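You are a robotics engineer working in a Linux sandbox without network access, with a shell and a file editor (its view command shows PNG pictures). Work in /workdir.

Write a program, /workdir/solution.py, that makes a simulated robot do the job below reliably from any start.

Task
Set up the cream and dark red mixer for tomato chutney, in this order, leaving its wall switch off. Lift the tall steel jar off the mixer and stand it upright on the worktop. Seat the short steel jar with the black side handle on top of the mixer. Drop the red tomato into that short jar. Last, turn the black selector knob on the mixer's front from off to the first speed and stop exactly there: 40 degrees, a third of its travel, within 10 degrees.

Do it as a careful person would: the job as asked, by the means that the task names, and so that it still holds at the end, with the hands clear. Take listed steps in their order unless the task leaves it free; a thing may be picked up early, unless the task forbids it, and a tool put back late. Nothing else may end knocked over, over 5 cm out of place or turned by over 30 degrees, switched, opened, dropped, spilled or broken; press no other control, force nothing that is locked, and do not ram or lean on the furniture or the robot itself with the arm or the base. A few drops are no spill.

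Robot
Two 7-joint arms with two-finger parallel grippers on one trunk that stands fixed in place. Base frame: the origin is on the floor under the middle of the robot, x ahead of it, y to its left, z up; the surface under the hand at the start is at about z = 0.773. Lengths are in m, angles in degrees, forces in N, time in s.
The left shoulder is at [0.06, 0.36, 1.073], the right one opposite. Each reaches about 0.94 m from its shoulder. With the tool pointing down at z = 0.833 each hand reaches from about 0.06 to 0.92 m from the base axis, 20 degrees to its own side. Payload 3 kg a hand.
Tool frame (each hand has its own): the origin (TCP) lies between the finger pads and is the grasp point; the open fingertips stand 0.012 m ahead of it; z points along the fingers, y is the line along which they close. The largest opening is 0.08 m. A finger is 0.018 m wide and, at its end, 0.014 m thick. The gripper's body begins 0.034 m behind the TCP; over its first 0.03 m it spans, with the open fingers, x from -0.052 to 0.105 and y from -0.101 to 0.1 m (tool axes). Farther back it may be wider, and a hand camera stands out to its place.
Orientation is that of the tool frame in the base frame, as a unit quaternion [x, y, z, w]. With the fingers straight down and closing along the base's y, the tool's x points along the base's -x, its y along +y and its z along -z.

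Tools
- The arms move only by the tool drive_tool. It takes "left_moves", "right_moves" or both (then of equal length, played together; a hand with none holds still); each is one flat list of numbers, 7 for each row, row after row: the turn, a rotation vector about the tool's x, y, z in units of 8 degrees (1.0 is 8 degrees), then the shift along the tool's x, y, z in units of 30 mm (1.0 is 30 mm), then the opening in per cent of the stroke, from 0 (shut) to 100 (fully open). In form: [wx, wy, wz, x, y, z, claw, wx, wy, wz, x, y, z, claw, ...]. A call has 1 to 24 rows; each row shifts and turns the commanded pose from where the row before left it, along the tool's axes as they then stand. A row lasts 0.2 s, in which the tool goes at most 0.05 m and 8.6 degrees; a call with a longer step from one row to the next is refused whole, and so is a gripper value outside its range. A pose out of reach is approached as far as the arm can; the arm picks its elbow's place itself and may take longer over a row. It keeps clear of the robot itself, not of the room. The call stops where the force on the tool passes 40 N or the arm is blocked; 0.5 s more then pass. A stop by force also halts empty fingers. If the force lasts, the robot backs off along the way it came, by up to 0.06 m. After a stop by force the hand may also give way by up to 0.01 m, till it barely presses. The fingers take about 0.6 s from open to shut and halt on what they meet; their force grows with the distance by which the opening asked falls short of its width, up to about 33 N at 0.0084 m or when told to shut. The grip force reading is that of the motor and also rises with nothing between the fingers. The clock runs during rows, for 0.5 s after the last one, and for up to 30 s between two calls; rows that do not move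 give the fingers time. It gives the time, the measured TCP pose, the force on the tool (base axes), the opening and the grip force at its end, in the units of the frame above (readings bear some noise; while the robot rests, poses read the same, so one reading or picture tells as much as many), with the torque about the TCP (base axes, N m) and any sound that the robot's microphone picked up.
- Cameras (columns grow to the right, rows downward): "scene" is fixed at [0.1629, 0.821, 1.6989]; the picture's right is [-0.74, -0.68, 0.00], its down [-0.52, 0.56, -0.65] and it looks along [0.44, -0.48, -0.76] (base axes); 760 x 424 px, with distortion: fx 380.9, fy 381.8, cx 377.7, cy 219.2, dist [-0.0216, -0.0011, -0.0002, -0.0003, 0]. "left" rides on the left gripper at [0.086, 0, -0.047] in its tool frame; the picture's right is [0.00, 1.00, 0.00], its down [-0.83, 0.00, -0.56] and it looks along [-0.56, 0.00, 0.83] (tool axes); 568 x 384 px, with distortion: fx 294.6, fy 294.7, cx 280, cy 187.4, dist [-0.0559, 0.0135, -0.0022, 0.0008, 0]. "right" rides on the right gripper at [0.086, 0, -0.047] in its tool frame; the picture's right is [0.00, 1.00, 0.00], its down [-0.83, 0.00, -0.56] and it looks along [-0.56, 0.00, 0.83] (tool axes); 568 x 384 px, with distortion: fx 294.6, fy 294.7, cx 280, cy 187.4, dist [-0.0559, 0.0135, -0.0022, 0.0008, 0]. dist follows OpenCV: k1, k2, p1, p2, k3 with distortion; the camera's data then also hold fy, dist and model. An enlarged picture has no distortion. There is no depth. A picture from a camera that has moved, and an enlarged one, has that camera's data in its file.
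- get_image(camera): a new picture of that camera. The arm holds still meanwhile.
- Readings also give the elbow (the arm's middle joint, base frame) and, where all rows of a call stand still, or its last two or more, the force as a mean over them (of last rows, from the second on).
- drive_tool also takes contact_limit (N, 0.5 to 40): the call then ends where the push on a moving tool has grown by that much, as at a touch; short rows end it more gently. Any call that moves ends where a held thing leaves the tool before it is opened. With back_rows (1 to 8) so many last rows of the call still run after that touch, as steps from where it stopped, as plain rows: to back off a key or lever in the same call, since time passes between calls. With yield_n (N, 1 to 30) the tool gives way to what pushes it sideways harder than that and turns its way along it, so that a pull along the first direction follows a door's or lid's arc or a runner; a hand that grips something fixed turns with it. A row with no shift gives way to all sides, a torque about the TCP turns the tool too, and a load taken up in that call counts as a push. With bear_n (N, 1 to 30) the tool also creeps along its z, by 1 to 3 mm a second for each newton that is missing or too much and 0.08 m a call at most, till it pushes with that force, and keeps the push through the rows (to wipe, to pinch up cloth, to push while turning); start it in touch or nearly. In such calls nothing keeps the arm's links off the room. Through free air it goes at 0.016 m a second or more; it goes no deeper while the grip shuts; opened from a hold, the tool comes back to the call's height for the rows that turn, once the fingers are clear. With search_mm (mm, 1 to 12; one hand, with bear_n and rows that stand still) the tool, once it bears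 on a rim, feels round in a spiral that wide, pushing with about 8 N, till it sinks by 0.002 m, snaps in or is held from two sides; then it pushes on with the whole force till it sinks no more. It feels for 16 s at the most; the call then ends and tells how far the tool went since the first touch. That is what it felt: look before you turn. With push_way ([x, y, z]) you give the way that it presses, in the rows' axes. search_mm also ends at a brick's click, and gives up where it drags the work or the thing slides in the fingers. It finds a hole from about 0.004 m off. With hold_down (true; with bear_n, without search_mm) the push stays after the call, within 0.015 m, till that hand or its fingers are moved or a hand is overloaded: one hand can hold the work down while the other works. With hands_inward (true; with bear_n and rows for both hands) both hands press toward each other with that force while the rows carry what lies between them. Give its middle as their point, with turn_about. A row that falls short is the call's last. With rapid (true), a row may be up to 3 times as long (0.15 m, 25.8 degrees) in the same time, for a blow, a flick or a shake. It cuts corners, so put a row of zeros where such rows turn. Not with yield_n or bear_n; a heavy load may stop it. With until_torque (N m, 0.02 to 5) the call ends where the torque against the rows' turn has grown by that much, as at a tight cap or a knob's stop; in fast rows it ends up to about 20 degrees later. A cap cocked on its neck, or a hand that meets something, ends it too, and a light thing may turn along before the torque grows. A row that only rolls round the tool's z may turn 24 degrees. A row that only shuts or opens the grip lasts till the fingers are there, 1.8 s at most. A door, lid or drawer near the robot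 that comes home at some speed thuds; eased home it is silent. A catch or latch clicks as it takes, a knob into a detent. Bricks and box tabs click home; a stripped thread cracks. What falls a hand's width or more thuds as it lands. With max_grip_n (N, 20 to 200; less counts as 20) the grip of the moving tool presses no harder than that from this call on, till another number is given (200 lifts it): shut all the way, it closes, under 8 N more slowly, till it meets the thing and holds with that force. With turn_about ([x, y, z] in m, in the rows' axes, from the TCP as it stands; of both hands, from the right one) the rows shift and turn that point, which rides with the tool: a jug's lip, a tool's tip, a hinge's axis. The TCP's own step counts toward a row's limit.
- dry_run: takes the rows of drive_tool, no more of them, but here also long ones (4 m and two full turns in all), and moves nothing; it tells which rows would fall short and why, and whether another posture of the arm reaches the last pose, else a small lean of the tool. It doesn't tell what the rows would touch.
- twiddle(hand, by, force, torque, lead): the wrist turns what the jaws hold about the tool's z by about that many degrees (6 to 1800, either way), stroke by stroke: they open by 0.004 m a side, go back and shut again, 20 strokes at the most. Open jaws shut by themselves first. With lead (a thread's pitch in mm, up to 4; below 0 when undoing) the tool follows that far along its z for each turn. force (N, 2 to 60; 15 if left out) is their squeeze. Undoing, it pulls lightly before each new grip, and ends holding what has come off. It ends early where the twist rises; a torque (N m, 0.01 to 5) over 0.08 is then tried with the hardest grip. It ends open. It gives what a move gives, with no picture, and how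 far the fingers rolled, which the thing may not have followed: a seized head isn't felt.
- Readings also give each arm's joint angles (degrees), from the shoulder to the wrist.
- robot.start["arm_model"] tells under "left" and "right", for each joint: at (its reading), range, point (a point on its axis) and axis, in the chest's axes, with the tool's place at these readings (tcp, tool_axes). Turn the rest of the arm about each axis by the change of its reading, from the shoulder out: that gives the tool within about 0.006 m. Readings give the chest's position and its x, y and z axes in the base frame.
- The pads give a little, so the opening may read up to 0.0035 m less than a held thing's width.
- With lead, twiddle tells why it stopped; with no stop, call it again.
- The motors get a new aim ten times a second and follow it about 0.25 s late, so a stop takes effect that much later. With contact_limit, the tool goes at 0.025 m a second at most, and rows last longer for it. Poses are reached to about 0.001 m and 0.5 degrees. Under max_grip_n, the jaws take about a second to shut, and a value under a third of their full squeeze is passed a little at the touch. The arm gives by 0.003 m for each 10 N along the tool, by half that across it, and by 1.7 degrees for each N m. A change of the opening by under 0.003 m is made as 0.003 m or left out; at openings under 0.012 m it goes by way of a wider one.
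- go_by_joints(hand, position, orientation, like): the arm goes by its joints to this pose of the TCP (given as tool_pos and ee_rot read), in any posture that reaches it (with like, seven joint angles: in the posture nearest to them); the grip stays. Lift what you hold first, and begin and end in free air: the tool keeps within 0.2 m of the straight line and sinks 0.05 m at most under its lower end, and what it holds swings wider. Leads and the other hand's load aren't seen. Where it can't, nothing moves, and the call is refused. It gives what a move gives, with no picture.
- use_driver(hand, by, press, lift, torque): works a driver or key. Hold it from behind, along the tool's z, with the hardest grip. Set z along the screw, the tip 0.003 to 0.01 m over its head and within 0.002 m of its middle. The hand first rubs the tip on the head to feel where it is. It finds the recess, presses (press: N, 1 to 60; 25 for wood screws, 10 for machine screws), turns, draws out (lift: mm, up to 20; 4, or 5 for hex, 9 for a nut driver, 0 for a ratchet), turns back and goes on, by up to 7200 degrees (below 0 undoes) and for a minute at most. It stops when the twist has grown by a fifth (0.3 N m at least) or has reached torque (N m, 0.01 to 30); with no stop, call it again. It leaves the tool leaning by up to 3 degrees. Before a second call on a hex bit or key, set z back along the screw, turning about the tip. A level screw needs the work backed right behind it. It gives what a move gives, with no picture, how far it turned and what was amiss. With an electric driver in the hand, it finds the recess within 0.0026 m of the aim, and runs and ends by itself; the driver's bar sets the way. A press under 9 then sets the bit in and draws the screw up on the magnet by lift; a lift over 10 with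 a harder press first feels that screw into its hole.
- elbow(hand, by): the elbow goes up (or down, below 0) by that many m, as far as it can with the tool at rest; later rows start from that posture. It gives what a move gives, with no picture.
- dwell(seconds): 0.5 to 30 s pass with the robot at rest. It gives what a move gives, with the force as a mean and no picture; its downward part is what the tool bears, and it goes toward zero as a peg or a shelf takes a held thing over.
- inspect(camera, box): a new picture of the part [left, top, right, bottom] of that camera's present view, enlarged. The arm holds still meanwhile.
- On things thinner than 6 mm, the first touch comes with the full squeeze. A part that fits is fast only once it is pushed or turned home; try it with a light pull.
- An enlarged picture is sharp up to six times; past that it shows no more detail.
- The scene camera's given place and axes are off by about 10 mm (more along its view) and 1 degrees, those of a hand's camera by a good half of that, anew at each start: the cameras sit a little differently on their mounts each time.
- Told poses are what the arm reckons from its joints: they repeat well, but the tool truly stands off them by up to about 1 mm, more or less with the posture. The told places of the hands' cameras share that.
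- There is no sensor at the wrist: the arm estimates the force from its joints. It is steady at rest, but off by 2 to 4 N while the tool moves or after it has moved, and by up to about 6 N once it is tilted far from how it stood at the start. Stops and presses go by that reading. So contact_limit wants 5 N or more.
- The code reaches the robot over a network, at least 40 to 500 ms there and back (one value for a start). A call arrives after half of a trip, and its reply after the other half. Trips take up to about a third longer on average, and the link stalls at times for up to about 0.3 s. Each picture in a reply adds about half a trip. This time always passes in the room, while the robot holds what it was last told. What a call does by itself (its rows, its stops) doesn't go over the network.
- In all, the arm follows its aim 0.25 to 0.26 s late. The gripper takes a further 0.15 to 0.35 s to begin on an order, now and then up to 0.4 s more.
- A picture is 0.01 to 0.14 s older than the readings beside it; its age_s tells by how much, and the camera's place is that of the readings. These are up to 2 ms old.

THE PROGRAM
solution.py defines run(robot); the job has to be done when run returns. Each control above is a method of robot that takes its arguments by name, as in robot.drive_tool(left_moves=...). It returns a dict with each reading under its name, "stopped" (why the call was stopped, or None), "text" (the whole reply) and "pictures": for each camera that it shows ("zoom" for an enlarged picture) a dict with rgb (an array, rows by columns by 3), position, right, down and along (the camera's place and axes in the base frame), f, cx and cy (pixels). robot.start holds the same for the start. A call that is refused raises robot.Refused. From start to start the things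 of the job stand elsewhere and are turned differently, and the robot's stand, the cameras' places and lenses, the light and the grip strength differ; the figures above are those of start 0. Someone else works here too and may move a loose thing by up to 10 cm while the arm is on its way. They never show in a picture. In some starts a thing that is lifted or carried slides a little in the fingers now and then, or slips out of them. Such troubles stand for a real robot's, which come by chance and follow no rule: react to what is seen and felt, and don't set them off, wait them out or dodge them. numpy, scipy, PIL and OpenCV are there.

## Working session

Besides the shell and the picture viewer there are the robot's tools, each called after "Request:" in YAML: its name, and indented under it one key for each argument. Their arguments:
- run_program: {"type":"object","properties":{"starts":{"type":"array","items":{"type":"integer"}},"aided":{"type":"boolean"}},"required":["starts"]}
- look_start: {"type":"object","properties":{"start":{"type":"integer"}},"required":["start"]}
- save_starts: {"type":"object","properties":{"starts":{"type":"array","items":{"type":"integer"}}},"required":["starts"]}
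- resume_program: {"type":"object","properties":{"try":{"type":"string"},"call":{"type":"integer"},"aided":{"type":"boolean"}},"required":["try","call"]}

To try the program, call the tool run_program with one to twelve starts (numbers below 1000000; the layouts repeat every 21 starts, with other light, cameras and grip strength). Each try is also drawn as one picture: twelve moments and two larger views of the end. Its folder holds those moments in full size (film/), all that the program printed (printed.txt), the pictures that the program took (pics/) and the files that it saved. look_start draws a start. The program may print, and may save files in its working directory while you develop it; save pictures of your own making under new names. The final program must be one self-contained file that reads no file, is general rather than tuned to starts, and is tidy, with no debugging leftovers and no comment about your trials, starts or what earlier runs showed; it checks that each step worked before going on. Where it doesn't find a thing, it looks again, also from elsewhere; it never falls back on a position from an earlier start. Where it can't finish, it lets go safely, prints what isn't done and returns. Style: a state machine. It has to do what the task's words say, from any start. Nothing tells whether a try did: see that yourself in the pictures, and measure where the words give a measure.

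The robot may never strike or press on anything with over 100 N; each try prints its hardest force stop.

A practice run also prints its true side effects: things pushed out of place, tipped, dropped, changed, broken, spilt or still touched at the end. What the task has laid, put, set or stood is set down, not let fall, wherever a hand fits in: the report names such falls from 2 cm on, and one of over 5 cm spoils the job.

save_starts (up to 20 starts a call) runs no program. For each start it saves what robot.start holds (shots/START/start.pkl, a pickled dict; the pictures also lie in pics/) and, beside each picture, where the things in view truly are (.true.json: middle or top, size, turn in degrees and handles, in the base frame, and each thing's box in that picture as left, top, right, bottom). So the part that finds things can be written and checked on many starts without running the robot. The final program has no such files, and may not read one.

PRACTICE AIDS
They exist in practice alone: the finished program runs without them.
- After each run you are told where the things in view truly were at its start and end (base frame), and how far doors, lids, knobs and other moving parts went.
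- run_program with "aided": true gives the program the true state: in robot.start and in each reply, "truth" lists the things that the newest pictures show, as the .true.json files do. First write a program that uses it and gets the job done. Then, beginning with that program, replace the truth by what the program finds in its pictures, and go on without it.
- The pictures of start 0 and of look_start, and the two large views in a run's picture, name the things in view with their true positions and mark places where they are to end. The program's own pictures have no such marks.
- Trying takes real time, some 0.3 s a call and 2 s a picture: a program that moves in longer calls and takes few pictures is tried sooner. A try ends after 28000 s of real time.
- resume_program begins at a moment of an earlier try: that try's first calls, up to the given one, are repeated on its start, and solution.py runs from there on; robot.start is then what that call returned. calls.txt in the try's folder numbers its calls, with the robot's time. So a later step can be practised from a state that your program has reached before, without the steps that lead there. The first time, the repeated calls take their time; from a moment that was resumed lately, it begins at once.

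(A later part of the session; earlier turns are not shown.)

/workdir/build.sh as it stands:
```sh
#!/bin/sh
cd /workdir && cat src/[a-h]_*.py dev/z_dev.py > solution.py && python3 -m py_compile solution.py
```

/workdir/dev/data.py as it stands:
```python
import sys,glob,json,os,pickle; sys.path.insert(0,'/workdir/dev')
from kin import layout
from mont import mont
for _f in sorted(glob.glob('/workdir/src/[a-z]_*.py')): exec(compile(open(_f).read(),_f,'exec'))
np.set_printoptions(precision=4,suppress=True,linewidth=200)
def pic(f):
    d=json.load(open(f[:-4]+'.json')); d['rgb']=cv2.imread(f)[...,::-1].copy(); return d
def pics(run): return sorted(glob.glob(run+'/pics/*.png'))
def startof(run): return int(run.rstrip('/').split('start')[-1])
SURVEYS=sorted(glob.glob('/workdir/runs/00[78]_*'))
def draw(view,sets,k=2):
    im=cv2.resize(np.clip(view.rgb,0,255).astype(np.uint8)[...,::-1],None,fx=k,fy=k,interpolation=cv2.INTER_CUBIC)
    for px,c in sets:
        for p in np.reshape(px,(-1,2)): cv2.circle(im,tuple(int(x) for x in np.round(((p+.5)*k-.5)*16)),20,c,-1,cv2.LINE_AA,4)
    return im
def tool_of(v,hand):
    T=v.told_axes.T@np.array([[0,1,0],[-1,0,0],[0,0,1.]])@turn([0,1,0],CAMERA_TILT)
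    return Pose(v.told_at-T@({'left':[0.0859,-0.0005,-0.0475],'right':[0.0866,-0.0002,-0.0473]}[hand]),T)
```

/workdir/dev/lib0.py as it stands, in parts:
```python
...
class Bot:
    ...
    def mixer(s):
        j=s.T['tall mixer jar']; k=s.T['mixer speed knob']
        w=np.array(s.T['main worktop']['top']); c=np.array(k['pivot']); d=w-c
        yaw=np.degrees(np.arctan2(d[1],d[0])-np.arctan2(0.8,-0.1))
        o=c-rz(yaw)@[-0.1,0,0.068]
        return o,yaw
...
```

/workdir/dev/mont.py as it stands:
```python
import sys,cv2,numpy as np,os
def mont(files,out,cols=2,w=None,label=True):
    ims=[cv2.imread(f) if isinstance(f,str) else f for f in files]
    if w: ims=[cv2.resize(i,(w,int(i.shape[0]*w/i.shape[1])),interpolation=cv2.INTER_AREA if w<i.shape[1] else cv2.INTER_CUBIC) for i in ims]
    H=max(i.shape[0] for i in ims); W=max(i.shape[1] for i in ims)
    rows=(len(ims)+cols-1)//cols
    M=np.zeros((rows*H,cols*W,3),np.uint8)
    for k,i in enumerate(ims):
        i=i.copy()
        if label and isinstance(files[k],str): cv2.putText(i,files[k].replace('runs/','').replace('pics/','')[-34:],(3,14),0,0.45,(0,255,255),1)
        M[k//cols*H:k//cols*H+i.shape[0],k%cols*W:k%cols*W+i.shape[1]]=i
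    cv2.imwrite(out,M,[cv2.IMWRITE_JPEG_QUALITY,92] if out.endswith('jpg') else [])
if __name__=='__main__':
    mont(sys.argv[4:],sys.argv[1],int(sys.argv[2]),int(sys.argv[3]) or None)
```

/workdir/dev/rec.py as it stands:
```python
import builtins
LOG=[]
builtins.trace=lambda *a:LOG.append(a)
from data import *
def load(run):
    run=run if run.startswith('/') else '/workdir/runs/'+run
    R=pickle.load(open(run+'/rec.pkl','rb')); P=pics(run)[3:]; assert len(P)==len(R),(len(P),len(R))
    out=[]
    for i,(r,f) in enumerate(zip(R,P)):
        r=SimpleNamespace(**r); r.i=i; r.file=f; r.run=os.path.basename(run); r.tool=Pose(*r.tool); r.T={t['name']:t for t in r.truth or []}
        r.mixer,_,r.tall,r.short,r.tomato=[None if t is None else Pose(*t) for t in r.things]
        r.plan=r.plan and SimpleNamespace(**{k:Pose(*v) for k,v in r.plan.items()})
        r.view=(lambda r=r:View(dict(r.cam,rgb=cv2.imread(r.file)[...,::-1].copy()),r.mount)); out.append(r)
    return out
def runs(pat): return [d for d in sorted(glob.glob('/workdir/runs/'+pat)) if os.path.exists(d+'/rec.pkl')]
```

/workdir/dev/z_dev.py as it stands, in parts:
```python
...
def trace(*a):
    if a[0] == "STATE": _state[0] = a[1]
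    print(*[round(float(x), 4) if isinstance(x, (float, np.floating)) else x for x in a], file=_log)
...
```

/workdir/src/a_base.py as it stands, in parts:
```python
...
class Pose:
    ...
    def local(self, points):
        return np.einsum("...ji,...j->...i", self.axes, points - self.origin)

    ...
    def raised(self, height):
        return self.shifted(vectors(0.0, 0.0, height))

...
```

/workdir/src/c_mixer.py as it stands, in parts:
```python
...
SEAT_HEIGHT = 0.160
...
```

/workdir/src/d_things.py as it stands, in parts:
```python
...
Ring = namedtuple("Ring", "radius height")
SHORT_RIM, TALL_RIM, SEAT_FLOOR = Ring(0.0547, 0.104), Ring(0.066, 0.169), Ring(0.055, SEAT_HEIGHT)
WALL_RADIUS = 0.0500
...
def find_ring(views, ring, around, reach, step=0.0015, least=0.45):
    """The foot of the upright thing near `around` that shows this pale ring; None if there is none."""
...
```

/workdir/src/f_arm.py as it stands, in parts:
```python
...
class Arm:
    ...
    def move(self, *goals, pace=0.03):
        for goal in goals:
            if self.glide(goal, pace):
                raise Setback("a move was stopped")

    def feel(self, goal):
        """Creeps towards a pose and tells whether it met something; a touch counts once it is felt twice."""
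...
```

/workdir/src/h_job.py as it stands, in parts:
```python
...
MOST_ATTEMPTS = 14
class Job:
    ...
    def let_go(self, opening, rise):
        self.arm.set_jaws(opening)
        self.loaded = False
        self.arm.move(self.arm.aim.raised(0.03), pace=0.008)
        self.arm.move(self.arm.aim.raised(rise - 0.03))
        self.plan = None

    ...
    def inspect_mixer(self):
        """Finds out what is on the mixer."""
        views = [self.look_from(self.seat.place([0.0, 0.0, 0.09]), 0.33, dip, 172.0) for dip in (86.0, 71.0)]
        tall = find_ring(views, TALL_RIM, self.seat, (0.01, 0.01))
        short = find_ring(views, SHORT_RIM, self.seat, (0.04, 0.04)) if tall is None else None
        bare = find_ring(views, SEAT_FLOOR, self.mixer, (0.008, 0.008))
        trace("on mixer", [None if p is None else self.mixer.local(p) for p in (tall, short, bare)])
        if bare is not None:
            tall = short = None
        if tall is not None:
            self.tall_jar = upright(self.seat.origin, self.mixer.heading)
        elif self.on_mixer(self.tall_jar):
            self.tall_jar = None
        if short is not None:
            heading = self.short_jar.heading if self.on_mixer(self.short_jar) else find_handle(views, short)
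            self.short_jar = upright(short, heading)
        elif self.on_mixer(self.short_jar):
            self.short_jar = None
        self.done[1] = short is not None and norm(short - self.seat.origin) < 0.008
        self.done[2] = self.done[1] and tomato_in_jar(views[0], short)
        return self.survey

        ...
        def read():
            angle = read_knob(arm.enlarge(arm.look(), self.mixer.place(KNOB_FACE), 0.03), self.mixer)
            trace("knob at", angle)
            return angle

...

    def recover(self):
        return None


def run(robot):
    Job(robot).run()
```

View /tmp/m.jpg

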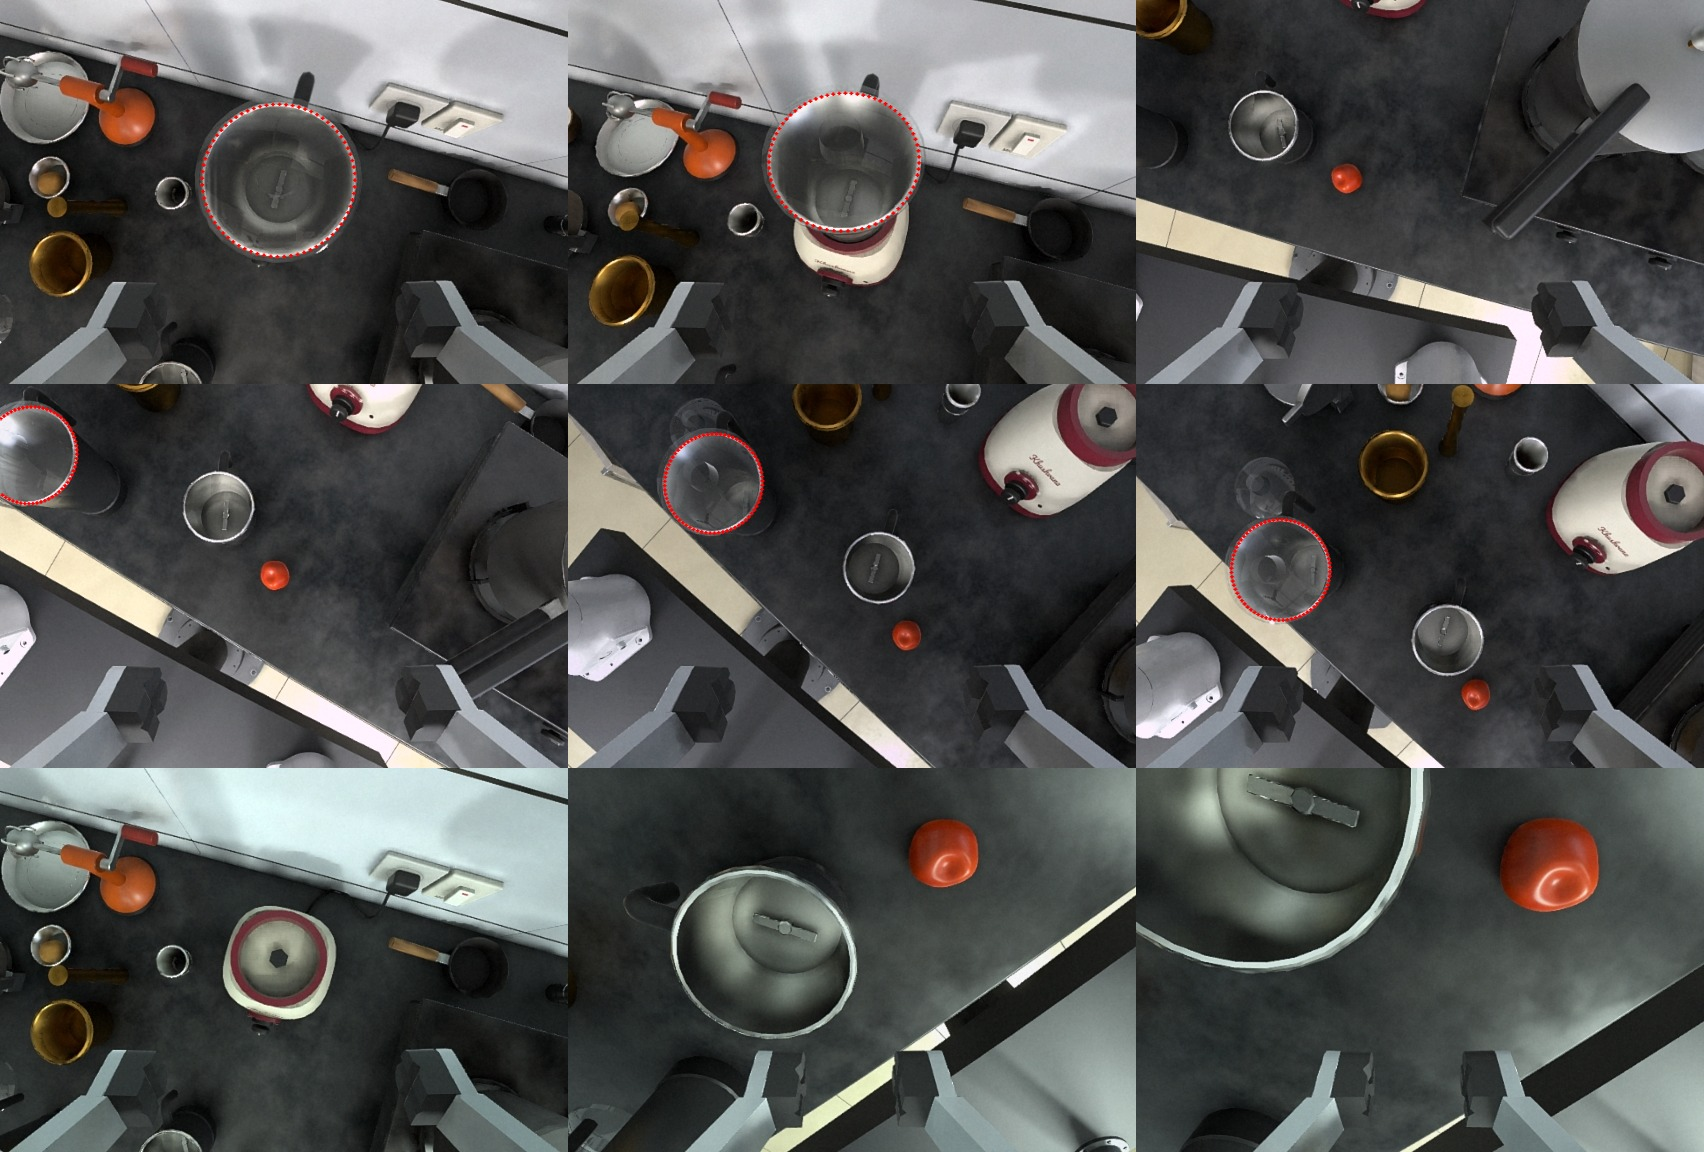

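```bash
cd /workdir && python3 - <<'E'
p='src/d_things.py'; s=open(p).read()
s=s.replace("SHORT_RIM, TALL_RIM, SEAT_FLOOR = Ring(0.0547, 0.104), Ring(0.066, 0.169), Ring(0.055, SEAT_HEIGHT)","SHORT_RIM, TALL_RIM = Ring(0.0547, 0.104), Ring(0.0675, 0.169)")
open(p,'w').write(s)
p='src/h_job.py'; s=open(p).read()
s=s.replace('''        bare = find_ring(views, SEAT_FLOOR, self.mixer, (0.008, 0.008))
        trace("on mixer", [None if p is None else self.mixer.local(p) for p in (tall, short, bare)])
        if bare is not None:
            tall = short = None
''','''        trace("on mixer", [None if p is None else self.mixer.local(p) for p in (tall, short)])
''')
s=s.replace('''    def recover(self):
        return None
''','''    def recover(self):
        """Puts back what the hand still holds, lets go, draws the hand clear and looks afresh."""
        arm, plan = self.arm, self.plan
        if plan and self.loaded:
            arm.move(arm.aim.raised(max(plan.lift.origin[2] - arm.aim.origin[2], 0.0)), plan.lift, plan.grip.raised(0.04), pace=0.02)
            arm.feel(plan.grip)
        if plan:
            self.let_go(plan.opening, max(plan.entry.origin[2] - arm.aim.origin[2], 0.08))
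        if self.attempts >= MOST_ATTEMPTS:
            return None
        return self.inspect_mixer if arm.mount.any() else self.find_mixer
''')
open(p,'w').write(s)
E
./build.sh; cat > dev/lg.sh <<'E'
#!/bin/sh
# usage: lg.sh run from-state
sed -n "/STATE $2/,\$p" /workdir/runs/$1/log.txt | grep -v "^travel 1\|go_by\|get_image \[\]\|inspect \[\]" | sed 's/np.float64//g; s/array//g; s/the force on the tool changed by as much as was asked.*/TOUCH/; s/ (right hand)//; s/ (left hand)//' | cut -c1-${3:-190}
E
chmod +x dev/lg.sh
```

```text
(no output)
```

Request:
run_program:
  starts: [1]
  aided: true

```text
start 1: the program ran to its end; ended at 412 s after 328 calls; force stops 0; side effects: none; picture: runs/023_start1/film.png
truly, at the start (base frame, m): tall mixer jar middle [0.841, -0.077, 1.015], turned -3.0 degrees; main worktop top [0.663, 0.735, 0.77], turned -3.0 degrees; small mixer jar middle [0.481, 0.034, 0.822], turned 24.0 degrees; mixer jar seat top [0.817, -0.075, 0.929], turned -3.0 degrees; ripe tomato middle [0.407, -0.101, 0.788], turned 14.0 degrees; mixer speed knob middle [0.705, -0.069, 0.837], turned to 0.0 degrees (shut 0.0, open 120.0); tall mixer jar lid middle [0.817, -0.075, 1.121], turned -3.0 degrees; pressure cooker lid middle [0.541, -0.407, 1.065], turned 147.0 degrees; pressure cooker middle [0.551, -0.413, 0.967], turned 147.0 degrees; puri press lid middle [0.661, 0.407, 0.893], turned to 110.0 degrees (shut 0.0, open 110.0); mixer grinder middle [0.817, -0.075, 0.86], turned -93.0 degrees; kadhi ladle middle [0.965, 0.357, 1.244], turned -93.0 degrees
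truly, at the end (base frame, m): tall mixer jar middle [0.414, 0.283, 0.855], turned 38.0 degrees; main worktop top [0.663, 0.735, 0.77], turned -3.0 degrees; small mixer jar middle [0.866, -0.066, 1.004], turned 52.0 degrees; mixer jar seat top [0.817, -0.075, 0.929], turned -3.0 degrees; ripe tomato middle [0.407, -0.101, 0.788], turned 14.0 degrees; mixer speed knob middle [0.705, -0.069, 0.837], turned to 0.0 degrees (shut 0.0, open 120.0); tall mixer jar lid middle [0.395, 0.268, 0.961], turned 38.0 degrees
truly, parts that move: mixer speed knob turns from 0 (shut) to 120 (open) degrees: 0 at the start, 0 to 0 on the way, 0 at the end; puri press lid turns from 0 (shut) to 110 (open) degrees: 110 at the start, 110 to 110 on the way, 110 at the end; mixer wall switch turns from -11 (shut) to 11 (open) degrees: -11 at the start, -11 to -11 on the way, -11 at the end; mixer coupler turns from 0 (shut) to 360 (open) degrees: 0 at the start, 0 to 0 on the way, 0 at the end; top ladle drawer slides from 0 (shut) to 430 (open) mm: 0 at the start, 0 to 0 on the way, 0 at the end; middle ladle drawer slides from 0 (shut) to 430 (open) mm: 48 at the start, 48 to 48 on the way, 48 at the end
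Setback in survey: nothing was found to seat the short jar on the mixer
Setback in survey: nothing was found to seat the short jar on the mixer
Setback in survey: nothing was found to seat the short jar on the mixer
Setback in survey: nothing was found to seat the short jar on the mixer
Setback in survey: nothing was found to seat the short jar on the mixer
Setback in survey: nothing was found to seat the short jar on the mixer
Setback in survey: nothing was found to seat the short jar on the mixer
Setback in survey: nothing was found to seat the short jar on the mixer
Setback in survey: nothing was found to seat the short jar on the mixer
Setback in survey: nothing was found to seat the short jar on the mixer
Setback in survey: nothing was found to seat the short jar on the mixer
Setback in survey: nothing was found to seat the short jar on the mixer
Setback in survey: nothing was found to seat the short jar on the mixer
Setback in survey: nothing was found to seat the short jar on the mixer
Not done: seat the short jar on the mixer
Not done: drop the tomato into the short jar
Not done: turn the knob to the first speed
```

```bash
cd /workdir && dev/lg.sh 023_start1 recover
```

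```text
STATE recover
STATE inspect_mixer
  pic 43 get_image [('tall mixer jar', [0.414, 0.283, 0.855], 38.0, 0, None, [0.769, 0.94]), ('small mixer jar', [0.866, -0.066, 1.004], 52.0, 0, None, [0.951, 1.057]), ('ripe tomato', [0.40
  pic 44 get_image [('tall mixer jar', [0.414, 0.283, 0.855], 38.0, 0, None, [0.769, 0.94]), ('small mixer jar', [0.866, -0.066, 1.004], 52.0, 0, None, [0.951, 1.057]), ('ripe tomato', [0.40
ring 0.0675 0.18
ring 0.0547 0.29
on mixer [None, None]
STATE survey
ring 0.0675 0.72
ring 0.0547 0.27
survey [True, False, False, False] [(([-0.4412,  0.3188,  0.    ]), (37.9022791175084)), None, (([-0.4083, -0.0481,  0.    ]), (0.0))]
SETBACK nothing was found to seat the short jar on the mixer
STATE recover
STATE inspect_mixer
  pic 51 get_image [('tall mixer jar', [0.414, 0.283, 0.855], 38.0, 0, None, [0.769, 0.94]), ('small mixer jar', [0.866, -0.066, 1.004], 52.0, 0, None, [0.951, 1.057]), ('ripe tomato', [0.40
  pic 52 get_image [('tall mixer jar', [0.414, 0.283, 0.855], 38.0, 0, None, [0.769, 0.94]), ('small mixer jar', [0.866, -0.066, 1.004], 52.0, 0, None, [0.951, 1.057]), ('ripe tomato', [0.40
ring 0.0675 0.19
ring 0.0547 0.3
on mixer [None, None]
STATE survey
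ring 0.0675 0.64
ring 0.0547 0.26
survey [True, False, False, False] [(([-0.4414,  0.3186,  0.    ]), (37.9022791175084)), None, (([-0.4082, -0.0483,  0.    ]), (0.0))]
SETBACK nothing was found to seat the short jar on the mixer
STATE recover
STATE inspect_mixer
  pic 59 get_image [('tall mixer jar', [0.414, 0.283, 0.855], 38.0, 0, None, [0.769, 0.94]), ('small mixer jar', [0.866, -0.066, 1.004], 52.0, 0, None, [0.951, 1.057]), ('ripe tomato', [0.40
  pic 60 get_image [('tall mixer jar', [0.414, 0.283, 0.855], 38.0, 0, None, [0.769, 0.94]), ('small mixer jar', [0.866, -0.066, 1.004], 52.0, 0, None, [0.951, 1.057]), ('ripe tomato', [0.40
ring 0.0675 0.18
ring 0.0547 0.32
on mixer [None, None]
STATE survey
ring 0.0675 0.55
ring 0.0547 0.25
survey [True, False, False, False] [(([-0.4411,  0.3187,  0.    ]), (37.9022791175084)), None, (([-0.408 , -0.0484,  0.    ]), (0.0))]
SETBACK nothing was found to seat the short jar on the mixer
STATE recover
STATE inspect_mixer
  pic 67 get_image [('tall mixer jar', [0.414, 0.283, 0.855], 38.0, 0, None, [0.769, 0.94]), ('small mixer jar', [0.866, -0.066, 1.004], 52.0, 0, None, [0.951, 1.057]), ('ripe tomato', [0.40
  pic 68 get_image [('tall mixer jar', [0.414, 0.283, 0.855], 38.0, 0, None, [0.769, 0.94]), ('small mixer jar', [0.866, -0.066, 1.004], 52.0, 0, None, [0.951, 1.057]), ('ripe tomato', [0.40
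ring 0.0675 0.19
ring 0.0547 0.31
on mixer [None, None]
STATE survey
ring 0.0675 0.71
ring 0.0547 0.27
survey [True, False, False, False] [(([-0.4413,  0.3188,  0.    ]), (37.9022791175084)), None, (([-0.4083, -0.0482,  0.    ]), (0.0))]
SETBACK nothing was found to seat the short jar on the mixer
STATE recover
STATE inspect_mixer
  pic 75 get_image [('tall mixer jar', [0.414, 0.283, 0.855], 38.0, 0, None, [0.769, 0.94]), ('small mixer jar', [0.866, -0.066, 1.004], 52.0, 0, None, [0.951, 1.057]), ('ripe tomato', [0.40
  pic 76 get_image [('tall mixer jar', [0.414, 0.283, 0.855], 38.0, 0, None, [0.769, 0.94]), ('small mixer jar', [0.866, -0.066, 1.004], 52.0, 0, None, [0.951, 1.057]), ('ripe tomato', [0.40
ring 0.0675 0.19
ring 0.0547 0.29
on mixer [None, None]
STATE survey
ring 0.0675 0.63
ring 0.0547 0.25
survey [True, False, False, False] [(([-0.4416,  0.3185,  0.    ]), (37.9022791175084)), None, (([-0.4083, -0.0484,  0.    ]), (0.0))]
SETBACK nothing was found to seat the short jar on the mixer
STATE recover
STATE inspect_mixer
  pic 83 get_image [('tall mixer jar', [0.414, 0.283, 0.855], 38.0, 0, None, [0.769, 0.94]), ('small mixer jar', [0.866, -0.066, 1.004], 52.0, 0, None, [0.951, 1.057]), ('ripe tomato', [0.40
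  pic 84 get_image [('tall mixer jar', [0.414, 0.283, 0.855], 38.0, 0, None, [0.769, 0.94]), ('small mixer jar', [0.866, -0.066, 1.004], 52.0, 0, None, [0.951, 1.057]), ('ripe tomato', [0.40
ring 0.0675 0.19
ring 0.0547 0.3
on mixer [None, None]
STATE survey
ring 0.0675 0.54
ring 0.0547 0.26
survey [True, False, False, False] [(([-0.4411,  0.3188,  0.    ]), (37.9022791175084)), None, (([-0.4081, -0.0482,  0.    ]), (0.0))]
SETBACK nothing was found to seat the short jar on the mixer
STATE recover
STATE inspect_mixer
  pic 91 get_image [('tall mixer jar', [0.414, 0.283, 0.855], 38.0, 0, None, [0.769, 0.94]), ('small mixer jar', [0.866, -0.066, 1.004], 52.0, 0, None, [0.951, 1.057]), ('ripe tomato', [0.40
  pic 92 get_image [('tall mixer jar', [0.414, 0.283, 0.855], 38.0, 0, None, [0.769, 0.94]), ('small mixer jar', [0.866, -0.066, 1.004], 52.0, 0, None, [0.951, 1.057]), ('ripe tomato', [0.40
ring 0.0675 0.18
ring 0.0547 0.3
on mixer [None, None]
STATE survey
ring 0.0675 0.72
ring 0.0547 0.27
survey [True, False, False, False] [(([-0.4414,  0.3186,  0.    ]), (37.9022791175084)), None, (([-0.4084, -0.0482,  0.    ]), (0.0))]
SETBACK nothing was found to seat the short jar on the mixer
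STATE recover
STATE inspect_mixer
  pic 99 get_image [('tall mixer jar', [0.414, 0.283, 0.855], 38.0, 0, None, [0.769, 0.94]), ('small mixer jar', [0.866, -0.066, 1.004], 52.0, 0, None, [0.951, 1.057]), ('ripe tomato', [0.40
  pic 100 get_image [('tall mixer jar', [0.414, 0.283, 0.855], 38.0, 0, None, [0.769, 0.94]), ('small mixer jar', [0.866, -0.066, 1.004], 52.0, 0, None, [0.951, 1.057]), ('ripe tomato', [0.4
ring 0.0675 0.18
ring 0.0547 0.31
on mixer [None, None]
STATE survey
ring 0.0675 0.63
ring 0.0547 0.27
survey [True, False, False, False] [(([-0.4415,  0.3186,  0.    ]), (37.9022791175084)), None, (([-0.4084, -0.0482,  0.    ]), (0.0))]
SETBACK nothing was found to seat the short jar on the mixer
STATE recover
STATE inspect_mixer
  pic 107 get_image [('tall mixer jar', [0.414, 0.283, 0.855], 38.0, 0, None, [0.769, 0.94]), ('small mixer jar', [0.866, -0.066, 1.004], 52.0, 0, None, [0.951, 1.057]), ('ripe tomato', [0.4
  pic 108 get_image [('tall mixer jar', [0.414, 0.283, 0.855], 38.0, 0, None, [0.769, 0.94]), ('small mixer jar', [0.866, -0.066, 1.004], 52.0, 0, None, [0.951, 1.057]), ('ripe tomato', [0.4
ring 0.0675 0.18
ring 0.0547 0.31
on mixer [None, None]
STATE survey
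ring 0.0675 0.54
ring 0.0547 0.25
survey [True, False, False, False] [(([-0.4412,  0.3187,  0.    ]), (37.9022791175084)), None, (([-0.408 , -0.0482,  0.    ]), (0.0))]
SETBACK nothing was found to seat the short jar on the mixer
STATE recover
STATE inspect_mixer
  pic 115 get_image [('tall mixer jar', [0.414, 0.283, 0.855], 38.0, 0, None, [0.769, 0.94]), ('small mixer jar', [0.866, -0.066, 1.004], 52.0, 0, None, [0.951, 1.057]), ('ripe tomato', [0.4
  pic 116 get_image [('tall mixer jar', [0.414, 0.283, 0.855], 38.0, 0, None, [0.769, 0.94]), ('small mixer jar', [0.866, -0.066, 1.004], 52.0, 0, None, [0.951, 1.057]), ('ripe tomato', [0.4
ring 0.0675 0.19
ring 0.0547 0.31
on mixer [None, None]
STATE survey
ring 0.0675 0.71
ring 0.0547 0.27
survey [True, False, False, False] [(([-0.4413,  0.3186,  0.    ]), (37.9022791175084)), None, (([-0.4082, -0.0483,  0.    ]), (0.0))]
SETBACK nothing was found to seat the short jar on the mixer
STATE recover
STATE inspect_mixer
  pic 123 get_image [('tall mixer jar', [0.414, 0.283, 0.855], 38.0, 0, None, [0.769, 0.94]), ('small mixer jar', [0.866, -0.066, 1.004], 52.0, 0, None, [0.951, 1.057]), ('ripe tomato', [0.4
  pic 124 get_image [('tall mixer jar', [0.414, 0.283, 0.855], 38.0, 0, None, [0.769, 0.94]), ('small mixer jar', [0.866, -0.066, 1.004], 52.0, 0, None, [0.951, 1.057]), ('ripe tomato', [0.4
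ring 0.0675 0.19
ring 0.0547 0.3
on mixer [None, None]
STATE survey
ring 0.0675 0.64
ring 0.0547 0.27
survey [True, False, False, False] [(([-0.4414,  0.3187,  0.    ]), (37.9022791175084)), None, (([-0.4082, -0.0483,  0.    ]), (0.0))]
SETBACK nothing was found to seat the short jar on the mixer
STATE recover
STATE inspect_mixer
  pic 131 get_image [('tall mixer jar', [0.414, 0.283, 0.855], 38.0, 0, None, [0.769, 0.94]), ('small mixer jar', [0.866, -0.066, 1.004], 52.0, 0, None, [0.951, 1.057]), ('ripe tomato', [0.4
  pic 132 get_image [('tall mixer jar', [0.414, 0.283, 0.855], 38.0, 0, None, [0.769, 0.94]), ('small mixer jar', [0.866, -0.066, 1.004], 52.0, 0, None, [0.951, 1.057]), ('ripe tomato', [0.4
ring 0.0675 0.18
ring 0.0547 0.32
on mixer [None, None]
STATE survey
ring 0.0675 0.54
ring 0.0547 0.26
survey [True, False, False, False] [(([-0.4413,  0.3186,  0.    ]), (37.9022791175084)), None, (([-0.408 , -0.0483,  0.    ]), (0.0))]
SETBACK nothing was found to seat the short jar on the mixer
STATE recover
STATE inspect_mixer
  pic 139 get_image [('tall mixer jar', [0.414, 0.283, 0.855], 38.0, 0, None, [0.769, 0.94]), ('small mixer jar', [0.866, -0.066, 1.004], 52.0, 0, None, [0.951, 1.057]), ('ripe tomato', [0.4
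  pic 140 get_image [('tall mixer jar', [0.414, 0.283, 0.855], 38.0, 0, None, [0.769, 0.94]), ('small mixer jar', [0.866, -0.066, 1.004], 52.0, 0, None, [0.951, 1.057]), ('ripe tomato', [0.4
ring 0.0675 0.19
ring 0.0547 0.3
on mixer [None, None]
STATE survey
ring 0.0675 0.72
ring 0.0547 0.27
survey [True, False, False, False] [(([-0.4412,  0.3186,  0.    ]), (37.9022791175084)), None, (([-0.4082, -0.0482,  0.    ]), (0.0))]
SETBACK nothing was found to seat the short jar on the mixer
STATE recover
```

```bash
cd /workdir && sed -i 's/cut -c1-${3:-190}/cut -c1-${4:-190} | head -${3:-50}/' dev/lg.sh; dev/lg.sh 023_start1 take_short 52; python3 dev/mont.py /tmp/m.jpg 3 560 $(ls runs/023_start1/pics/*.png | sed -n '28,33p')
```

```text
STATE take_short_jar
plan seat the short jar on the mixer 2340 -0.1142 29.7845 3.365 [('grip', (80.0), (-136.0)), ('place', (80.0), (-109.0))]
  drive r t 101.6 [0.422, -0.0099, 1.1054] F [0.3, -0.8, 0.9] w 0.0296 g 0.0 q [43, -9, 4, 124, -10, 66, -83] 
  drive r t 104.6 [0.4221, -0.0097, 0.9653] F [-0.3, -2.0, 0.1] w 0.0296 g 0.0 q [42, 1, 4, 134, -14, 46, -78] 
  pic 22 get_image [('small mixer jar', [0.481, 0.034, 0.822], 24.0, 0, None, [0.769, 0.875])]
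ring 0.0547 0.81
short jar off by [ 0.0003 -0.0007  0.    ]
  drive r t 106.8 [0.4226, -0.0109, 0.8956] F [0.2, 0.1, 0.2] w 0.0296 g 0.1 q [42, 9, 4, 136, -18, 36, -74] 
  pic 23 get_image [('small mixer jar', [0.481, 0.034, 0.822], 24.0, 0, None, [0.769, 0.875])]
ring 0.0547 0.48
short jar off by [-0.0005 -0.0002  0.    ]
  drive r t 111.1 [0.4216, -0.0102, 0.8457] F [-0.3, -0.3, 0.7] w 0.0296 g 0.1 q [45, 16, 0, 136, -20, 30, -71] 
  drive r t 112.7 [0.4226, -0.0094, 0.8482] F [-1.0, -1.0, 4.6] w 0.0029 g 37.8 q [46, 16, -1, 136, -21, 29, -70] 
  pic 24 get_image [('small mixer jar', [0.479, 0.035, 0.823], 26.0, 1, None, [0.768, 0.878])]
  drive r t 115.3 [0.4219, -0.0099, 0.8754] F [-1.7, -1.1, -4.3] w 0.0029 g 37.9 q [45, 12, 1, 136, -18, 34, -73] 
  pic 25 get_image [('small mixer jar', [0.477, 0.033, 0.847], 26.0, 4, None, [0.789, 0.905])]
  drive r t 118.4 [0.4233, -0.0094, 1.0749] F [1.0, -1.0, -3.3] w 0.0029 g 37.7 q [44, -7, 3, 126, -11, 62, -82] 
STATE seat_short_jar
  drive r t 123.4 [0.8005, -0.1231, 1.0647] F [-1.2, -0.1, -4.2] w 0.0029 g 38.2 q [23, 41, -6, 62, -3, 70, -141] 
  pic 26 get_image [('small mixer jar', [0.83, -0.06, 1.037], 53.0, 4, None, [0.979, 1.095])]
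refined [(([0.55]), ([0.32]))] [-0.0445]
held [0.0019 0.0054 0.0659] 4.595 35.5726 moved [-0.0009  0.0059  0.0064]
  drive r t 125.3 [0.7966, -0.1231, 1.0472] F [0.5, -0.8, -2.1] w 0.0029 g 37.9 q [25, 40, -7, 66, -7, 66, -139] 
  pic 27 get_image [('small mixer jar', [0.828, -0.062, 1.016], 52.0, 8, None, [0.951, 1.08])]
refined [(([0.54], dtype=float32), ([0.31]))] [-0.0084]
held [-0.0021 -0.003   0.0462] 1.9201 36.3482 moved [ 0.0015 -0.0036  0.0011]
  drive r t 127.2 [0.7968, -0.1215, 1.0321] F [-0.7, 0.1, -2.6] w 0.0029 g 37.4 q [25, 39, -7, 70, -7, 61, -138] 
  drive r t 128.9 [0.7975, -0.1217, 1.0293] F [-0.4, -0.2, -2.4] w 0.0029 g 38.8 q [25, 39, -7, 70, -7, 61, -138] ["stopped in row 5: TOUCH
  drive r t 129.9 [0.7969, -0.1212, 1.0318] F [-1.3, 0.0, -4.2] w 0.0029 g 37.4 q [25, 39, -7, 70, -7, 61, -138] 
  drive r t 131.5 [0.797, -0.1216, 1.0291] F [-0.6, -0.2, -2.1] w 0.0029 g 38.4 q [25, 39, -7, 70, -7, 61, -138] ["stopped in row 5: TOUCH
  drive r t 132.4 [0.797, -0.1219, 1.0299] F [-1.1, -0.5, -2.9] w 0.0029 g 38.2 q [25, 39, -7, 70, -7, 61, -138] 
  pic 28 get_image [('small mixer jar', [0.829, -0.06, 1.0], 52.0, 7, None, [0.937, 1.063])]
refined [(([0.34]), ([0.3]))] [-0.0087]
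held [-0.0137 -0.0026  0.0167] 4.1793 28.9483 moved [ 0.0156 -0.0054 -0.0101]
short jar down 0.0304
  drive r t 134.5 [0.7971, -0.1216, 1.0491] F [0.0, 0.2, -3.5] w 0.0029 g 38.2 q [25, 39, -7, 68, -7, 63, -138] 
  pic 29 get_image [('small mixer jar', [0.829, -0.06, 1.02], 52.0, 7, None, [0.957, 1.083])]
refined [(([0.29]), ([0.31]))] [-0.0073]
held [-0.0154 -0.0018  0.0382] 4.3775 35.4102 moved [ 0.0011 -0.0002  0.0026]
  drive r t 136.2 [0.8077, -0.124, 1.0535] F [-0.3, -1.4, -4.0] w 0.0029 g 38.3 q [24, 38, -6, 71, -6, 58, -138] 
  pic 30 get_image [('small mixer jar', [0.841, -0.061, 1.028], 52.0, 7, None, [0.97, 1.087])]
refined [(([0.34]), ([0.32]))] [-0.0081]
held [-0.0014  0.0017  0.0433] 0.3292 34.003 moved [ 0.0022  0.0008 -0.0013]
  drive r t 138.0 [0.8084, -0.1255, 1.0421] F [0.0, -0.5, -2.2] w 0.0029 g 38.1 q [23, 38, -6, 72, -6, 56, -138] 
  drive r t 140.2 [0.8085, -0.1261, 1.0275] F [-1.0, -0.7, -0.7] w 0.0029 g 38.0 q [23, 38, -6, 74, -7, 53, -138] ["stopped in row 8: TOUCH
  drive r t 141.1 [0.8079, -0.1254, 1.0294] F [-0.3, -1.1, -2.8] w 0.0029 g 38.0 q [23, 38, -6, 74, -7, 54, -138] 
  drive r t 142.7 [0.8085, -0.1262, 1.0276] F [0.0, -1.4, -2.3] w 0.0029 g 37.7 q [23, 38, -6, 74, -7, 53, -138] ["stopped in row 5: TOUCH
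  drive r t 143.5 [0.808, -0.1254, 1.0285] F [0.1, -0.3, -3.1] w 0.0029 g 38.2 q [23, 38, -6, 73, -7, 54, -138] 
  pic 31 get_image [('small mixer jar', [0.841, -0.062, 1.004], 52.0, 7, None, [0.945, 1.063])]
refined [(([0.34]), ([0.32]))] [-0.0042]
held [0.0008 0.0001 0.02  ] 0.3715 34.5102 moved [-0.0022  0.0005  0.0011]
short jar down 0.0182
```

View /tmp/m.jpg

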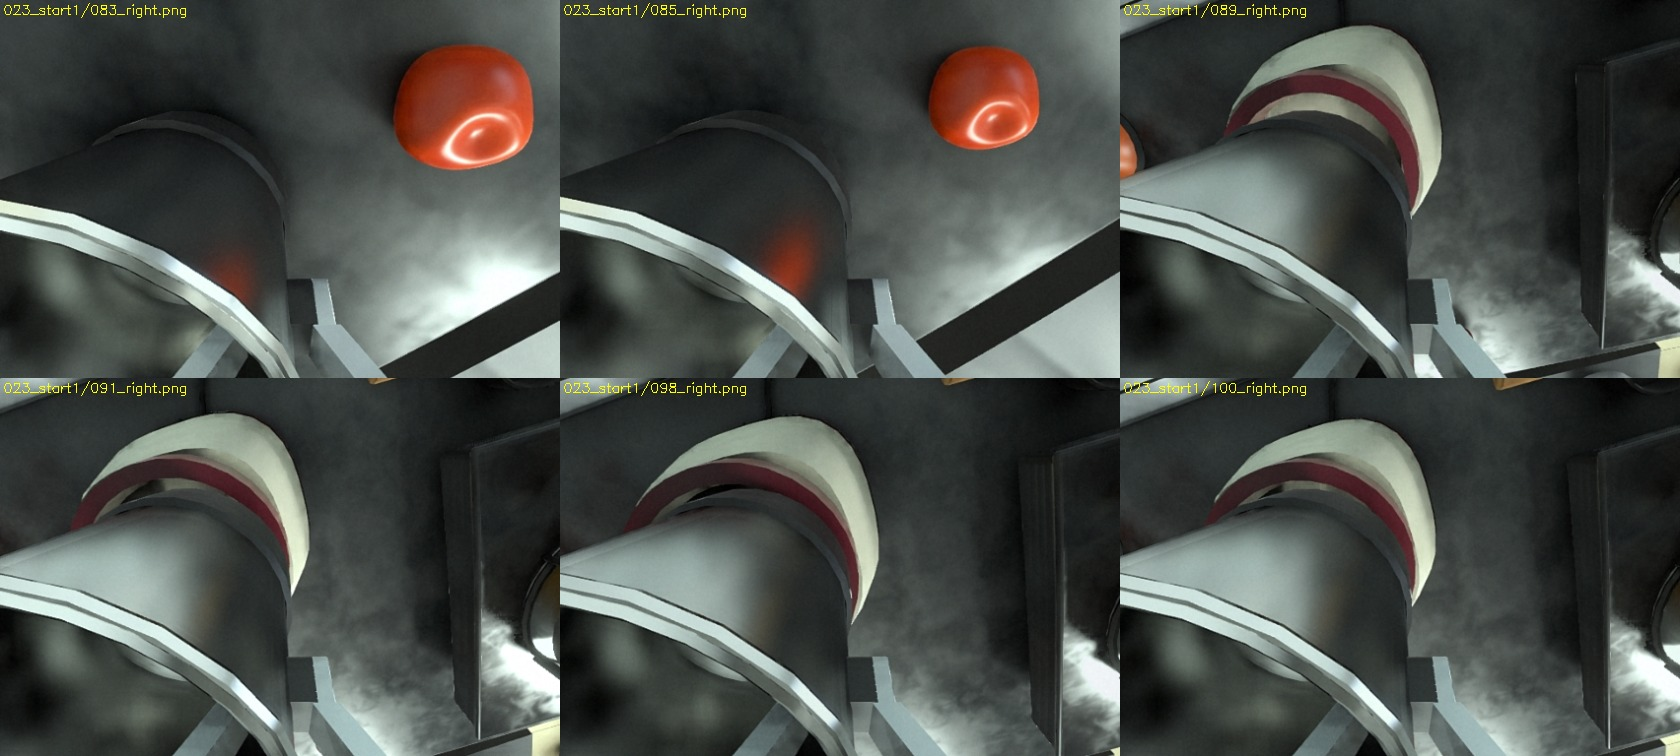

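```bash
cd /workdir && python3 - <<'E'
import sys; sys.path.insert(0,'/workdir/dev')
from rec import *
R=load('023_start1')
z=[f for f in pics('runs/018_start4') if 'zoom' in f]
g=lambda im:(255*(im/255.)**0.6).astype(np.uint8)
mont([g(cv2.resize(cv2.imread(R[26].file)[60:316,0:378],(568,384),interpolation=cv2.INTER_CUBIC)),g(cv2.imread(z[-9])),cv2.imread(R[23].file),cv2.imread(R[43].file)],'/tmp/m.jpg',2)
E
```

```text
(no output)
```

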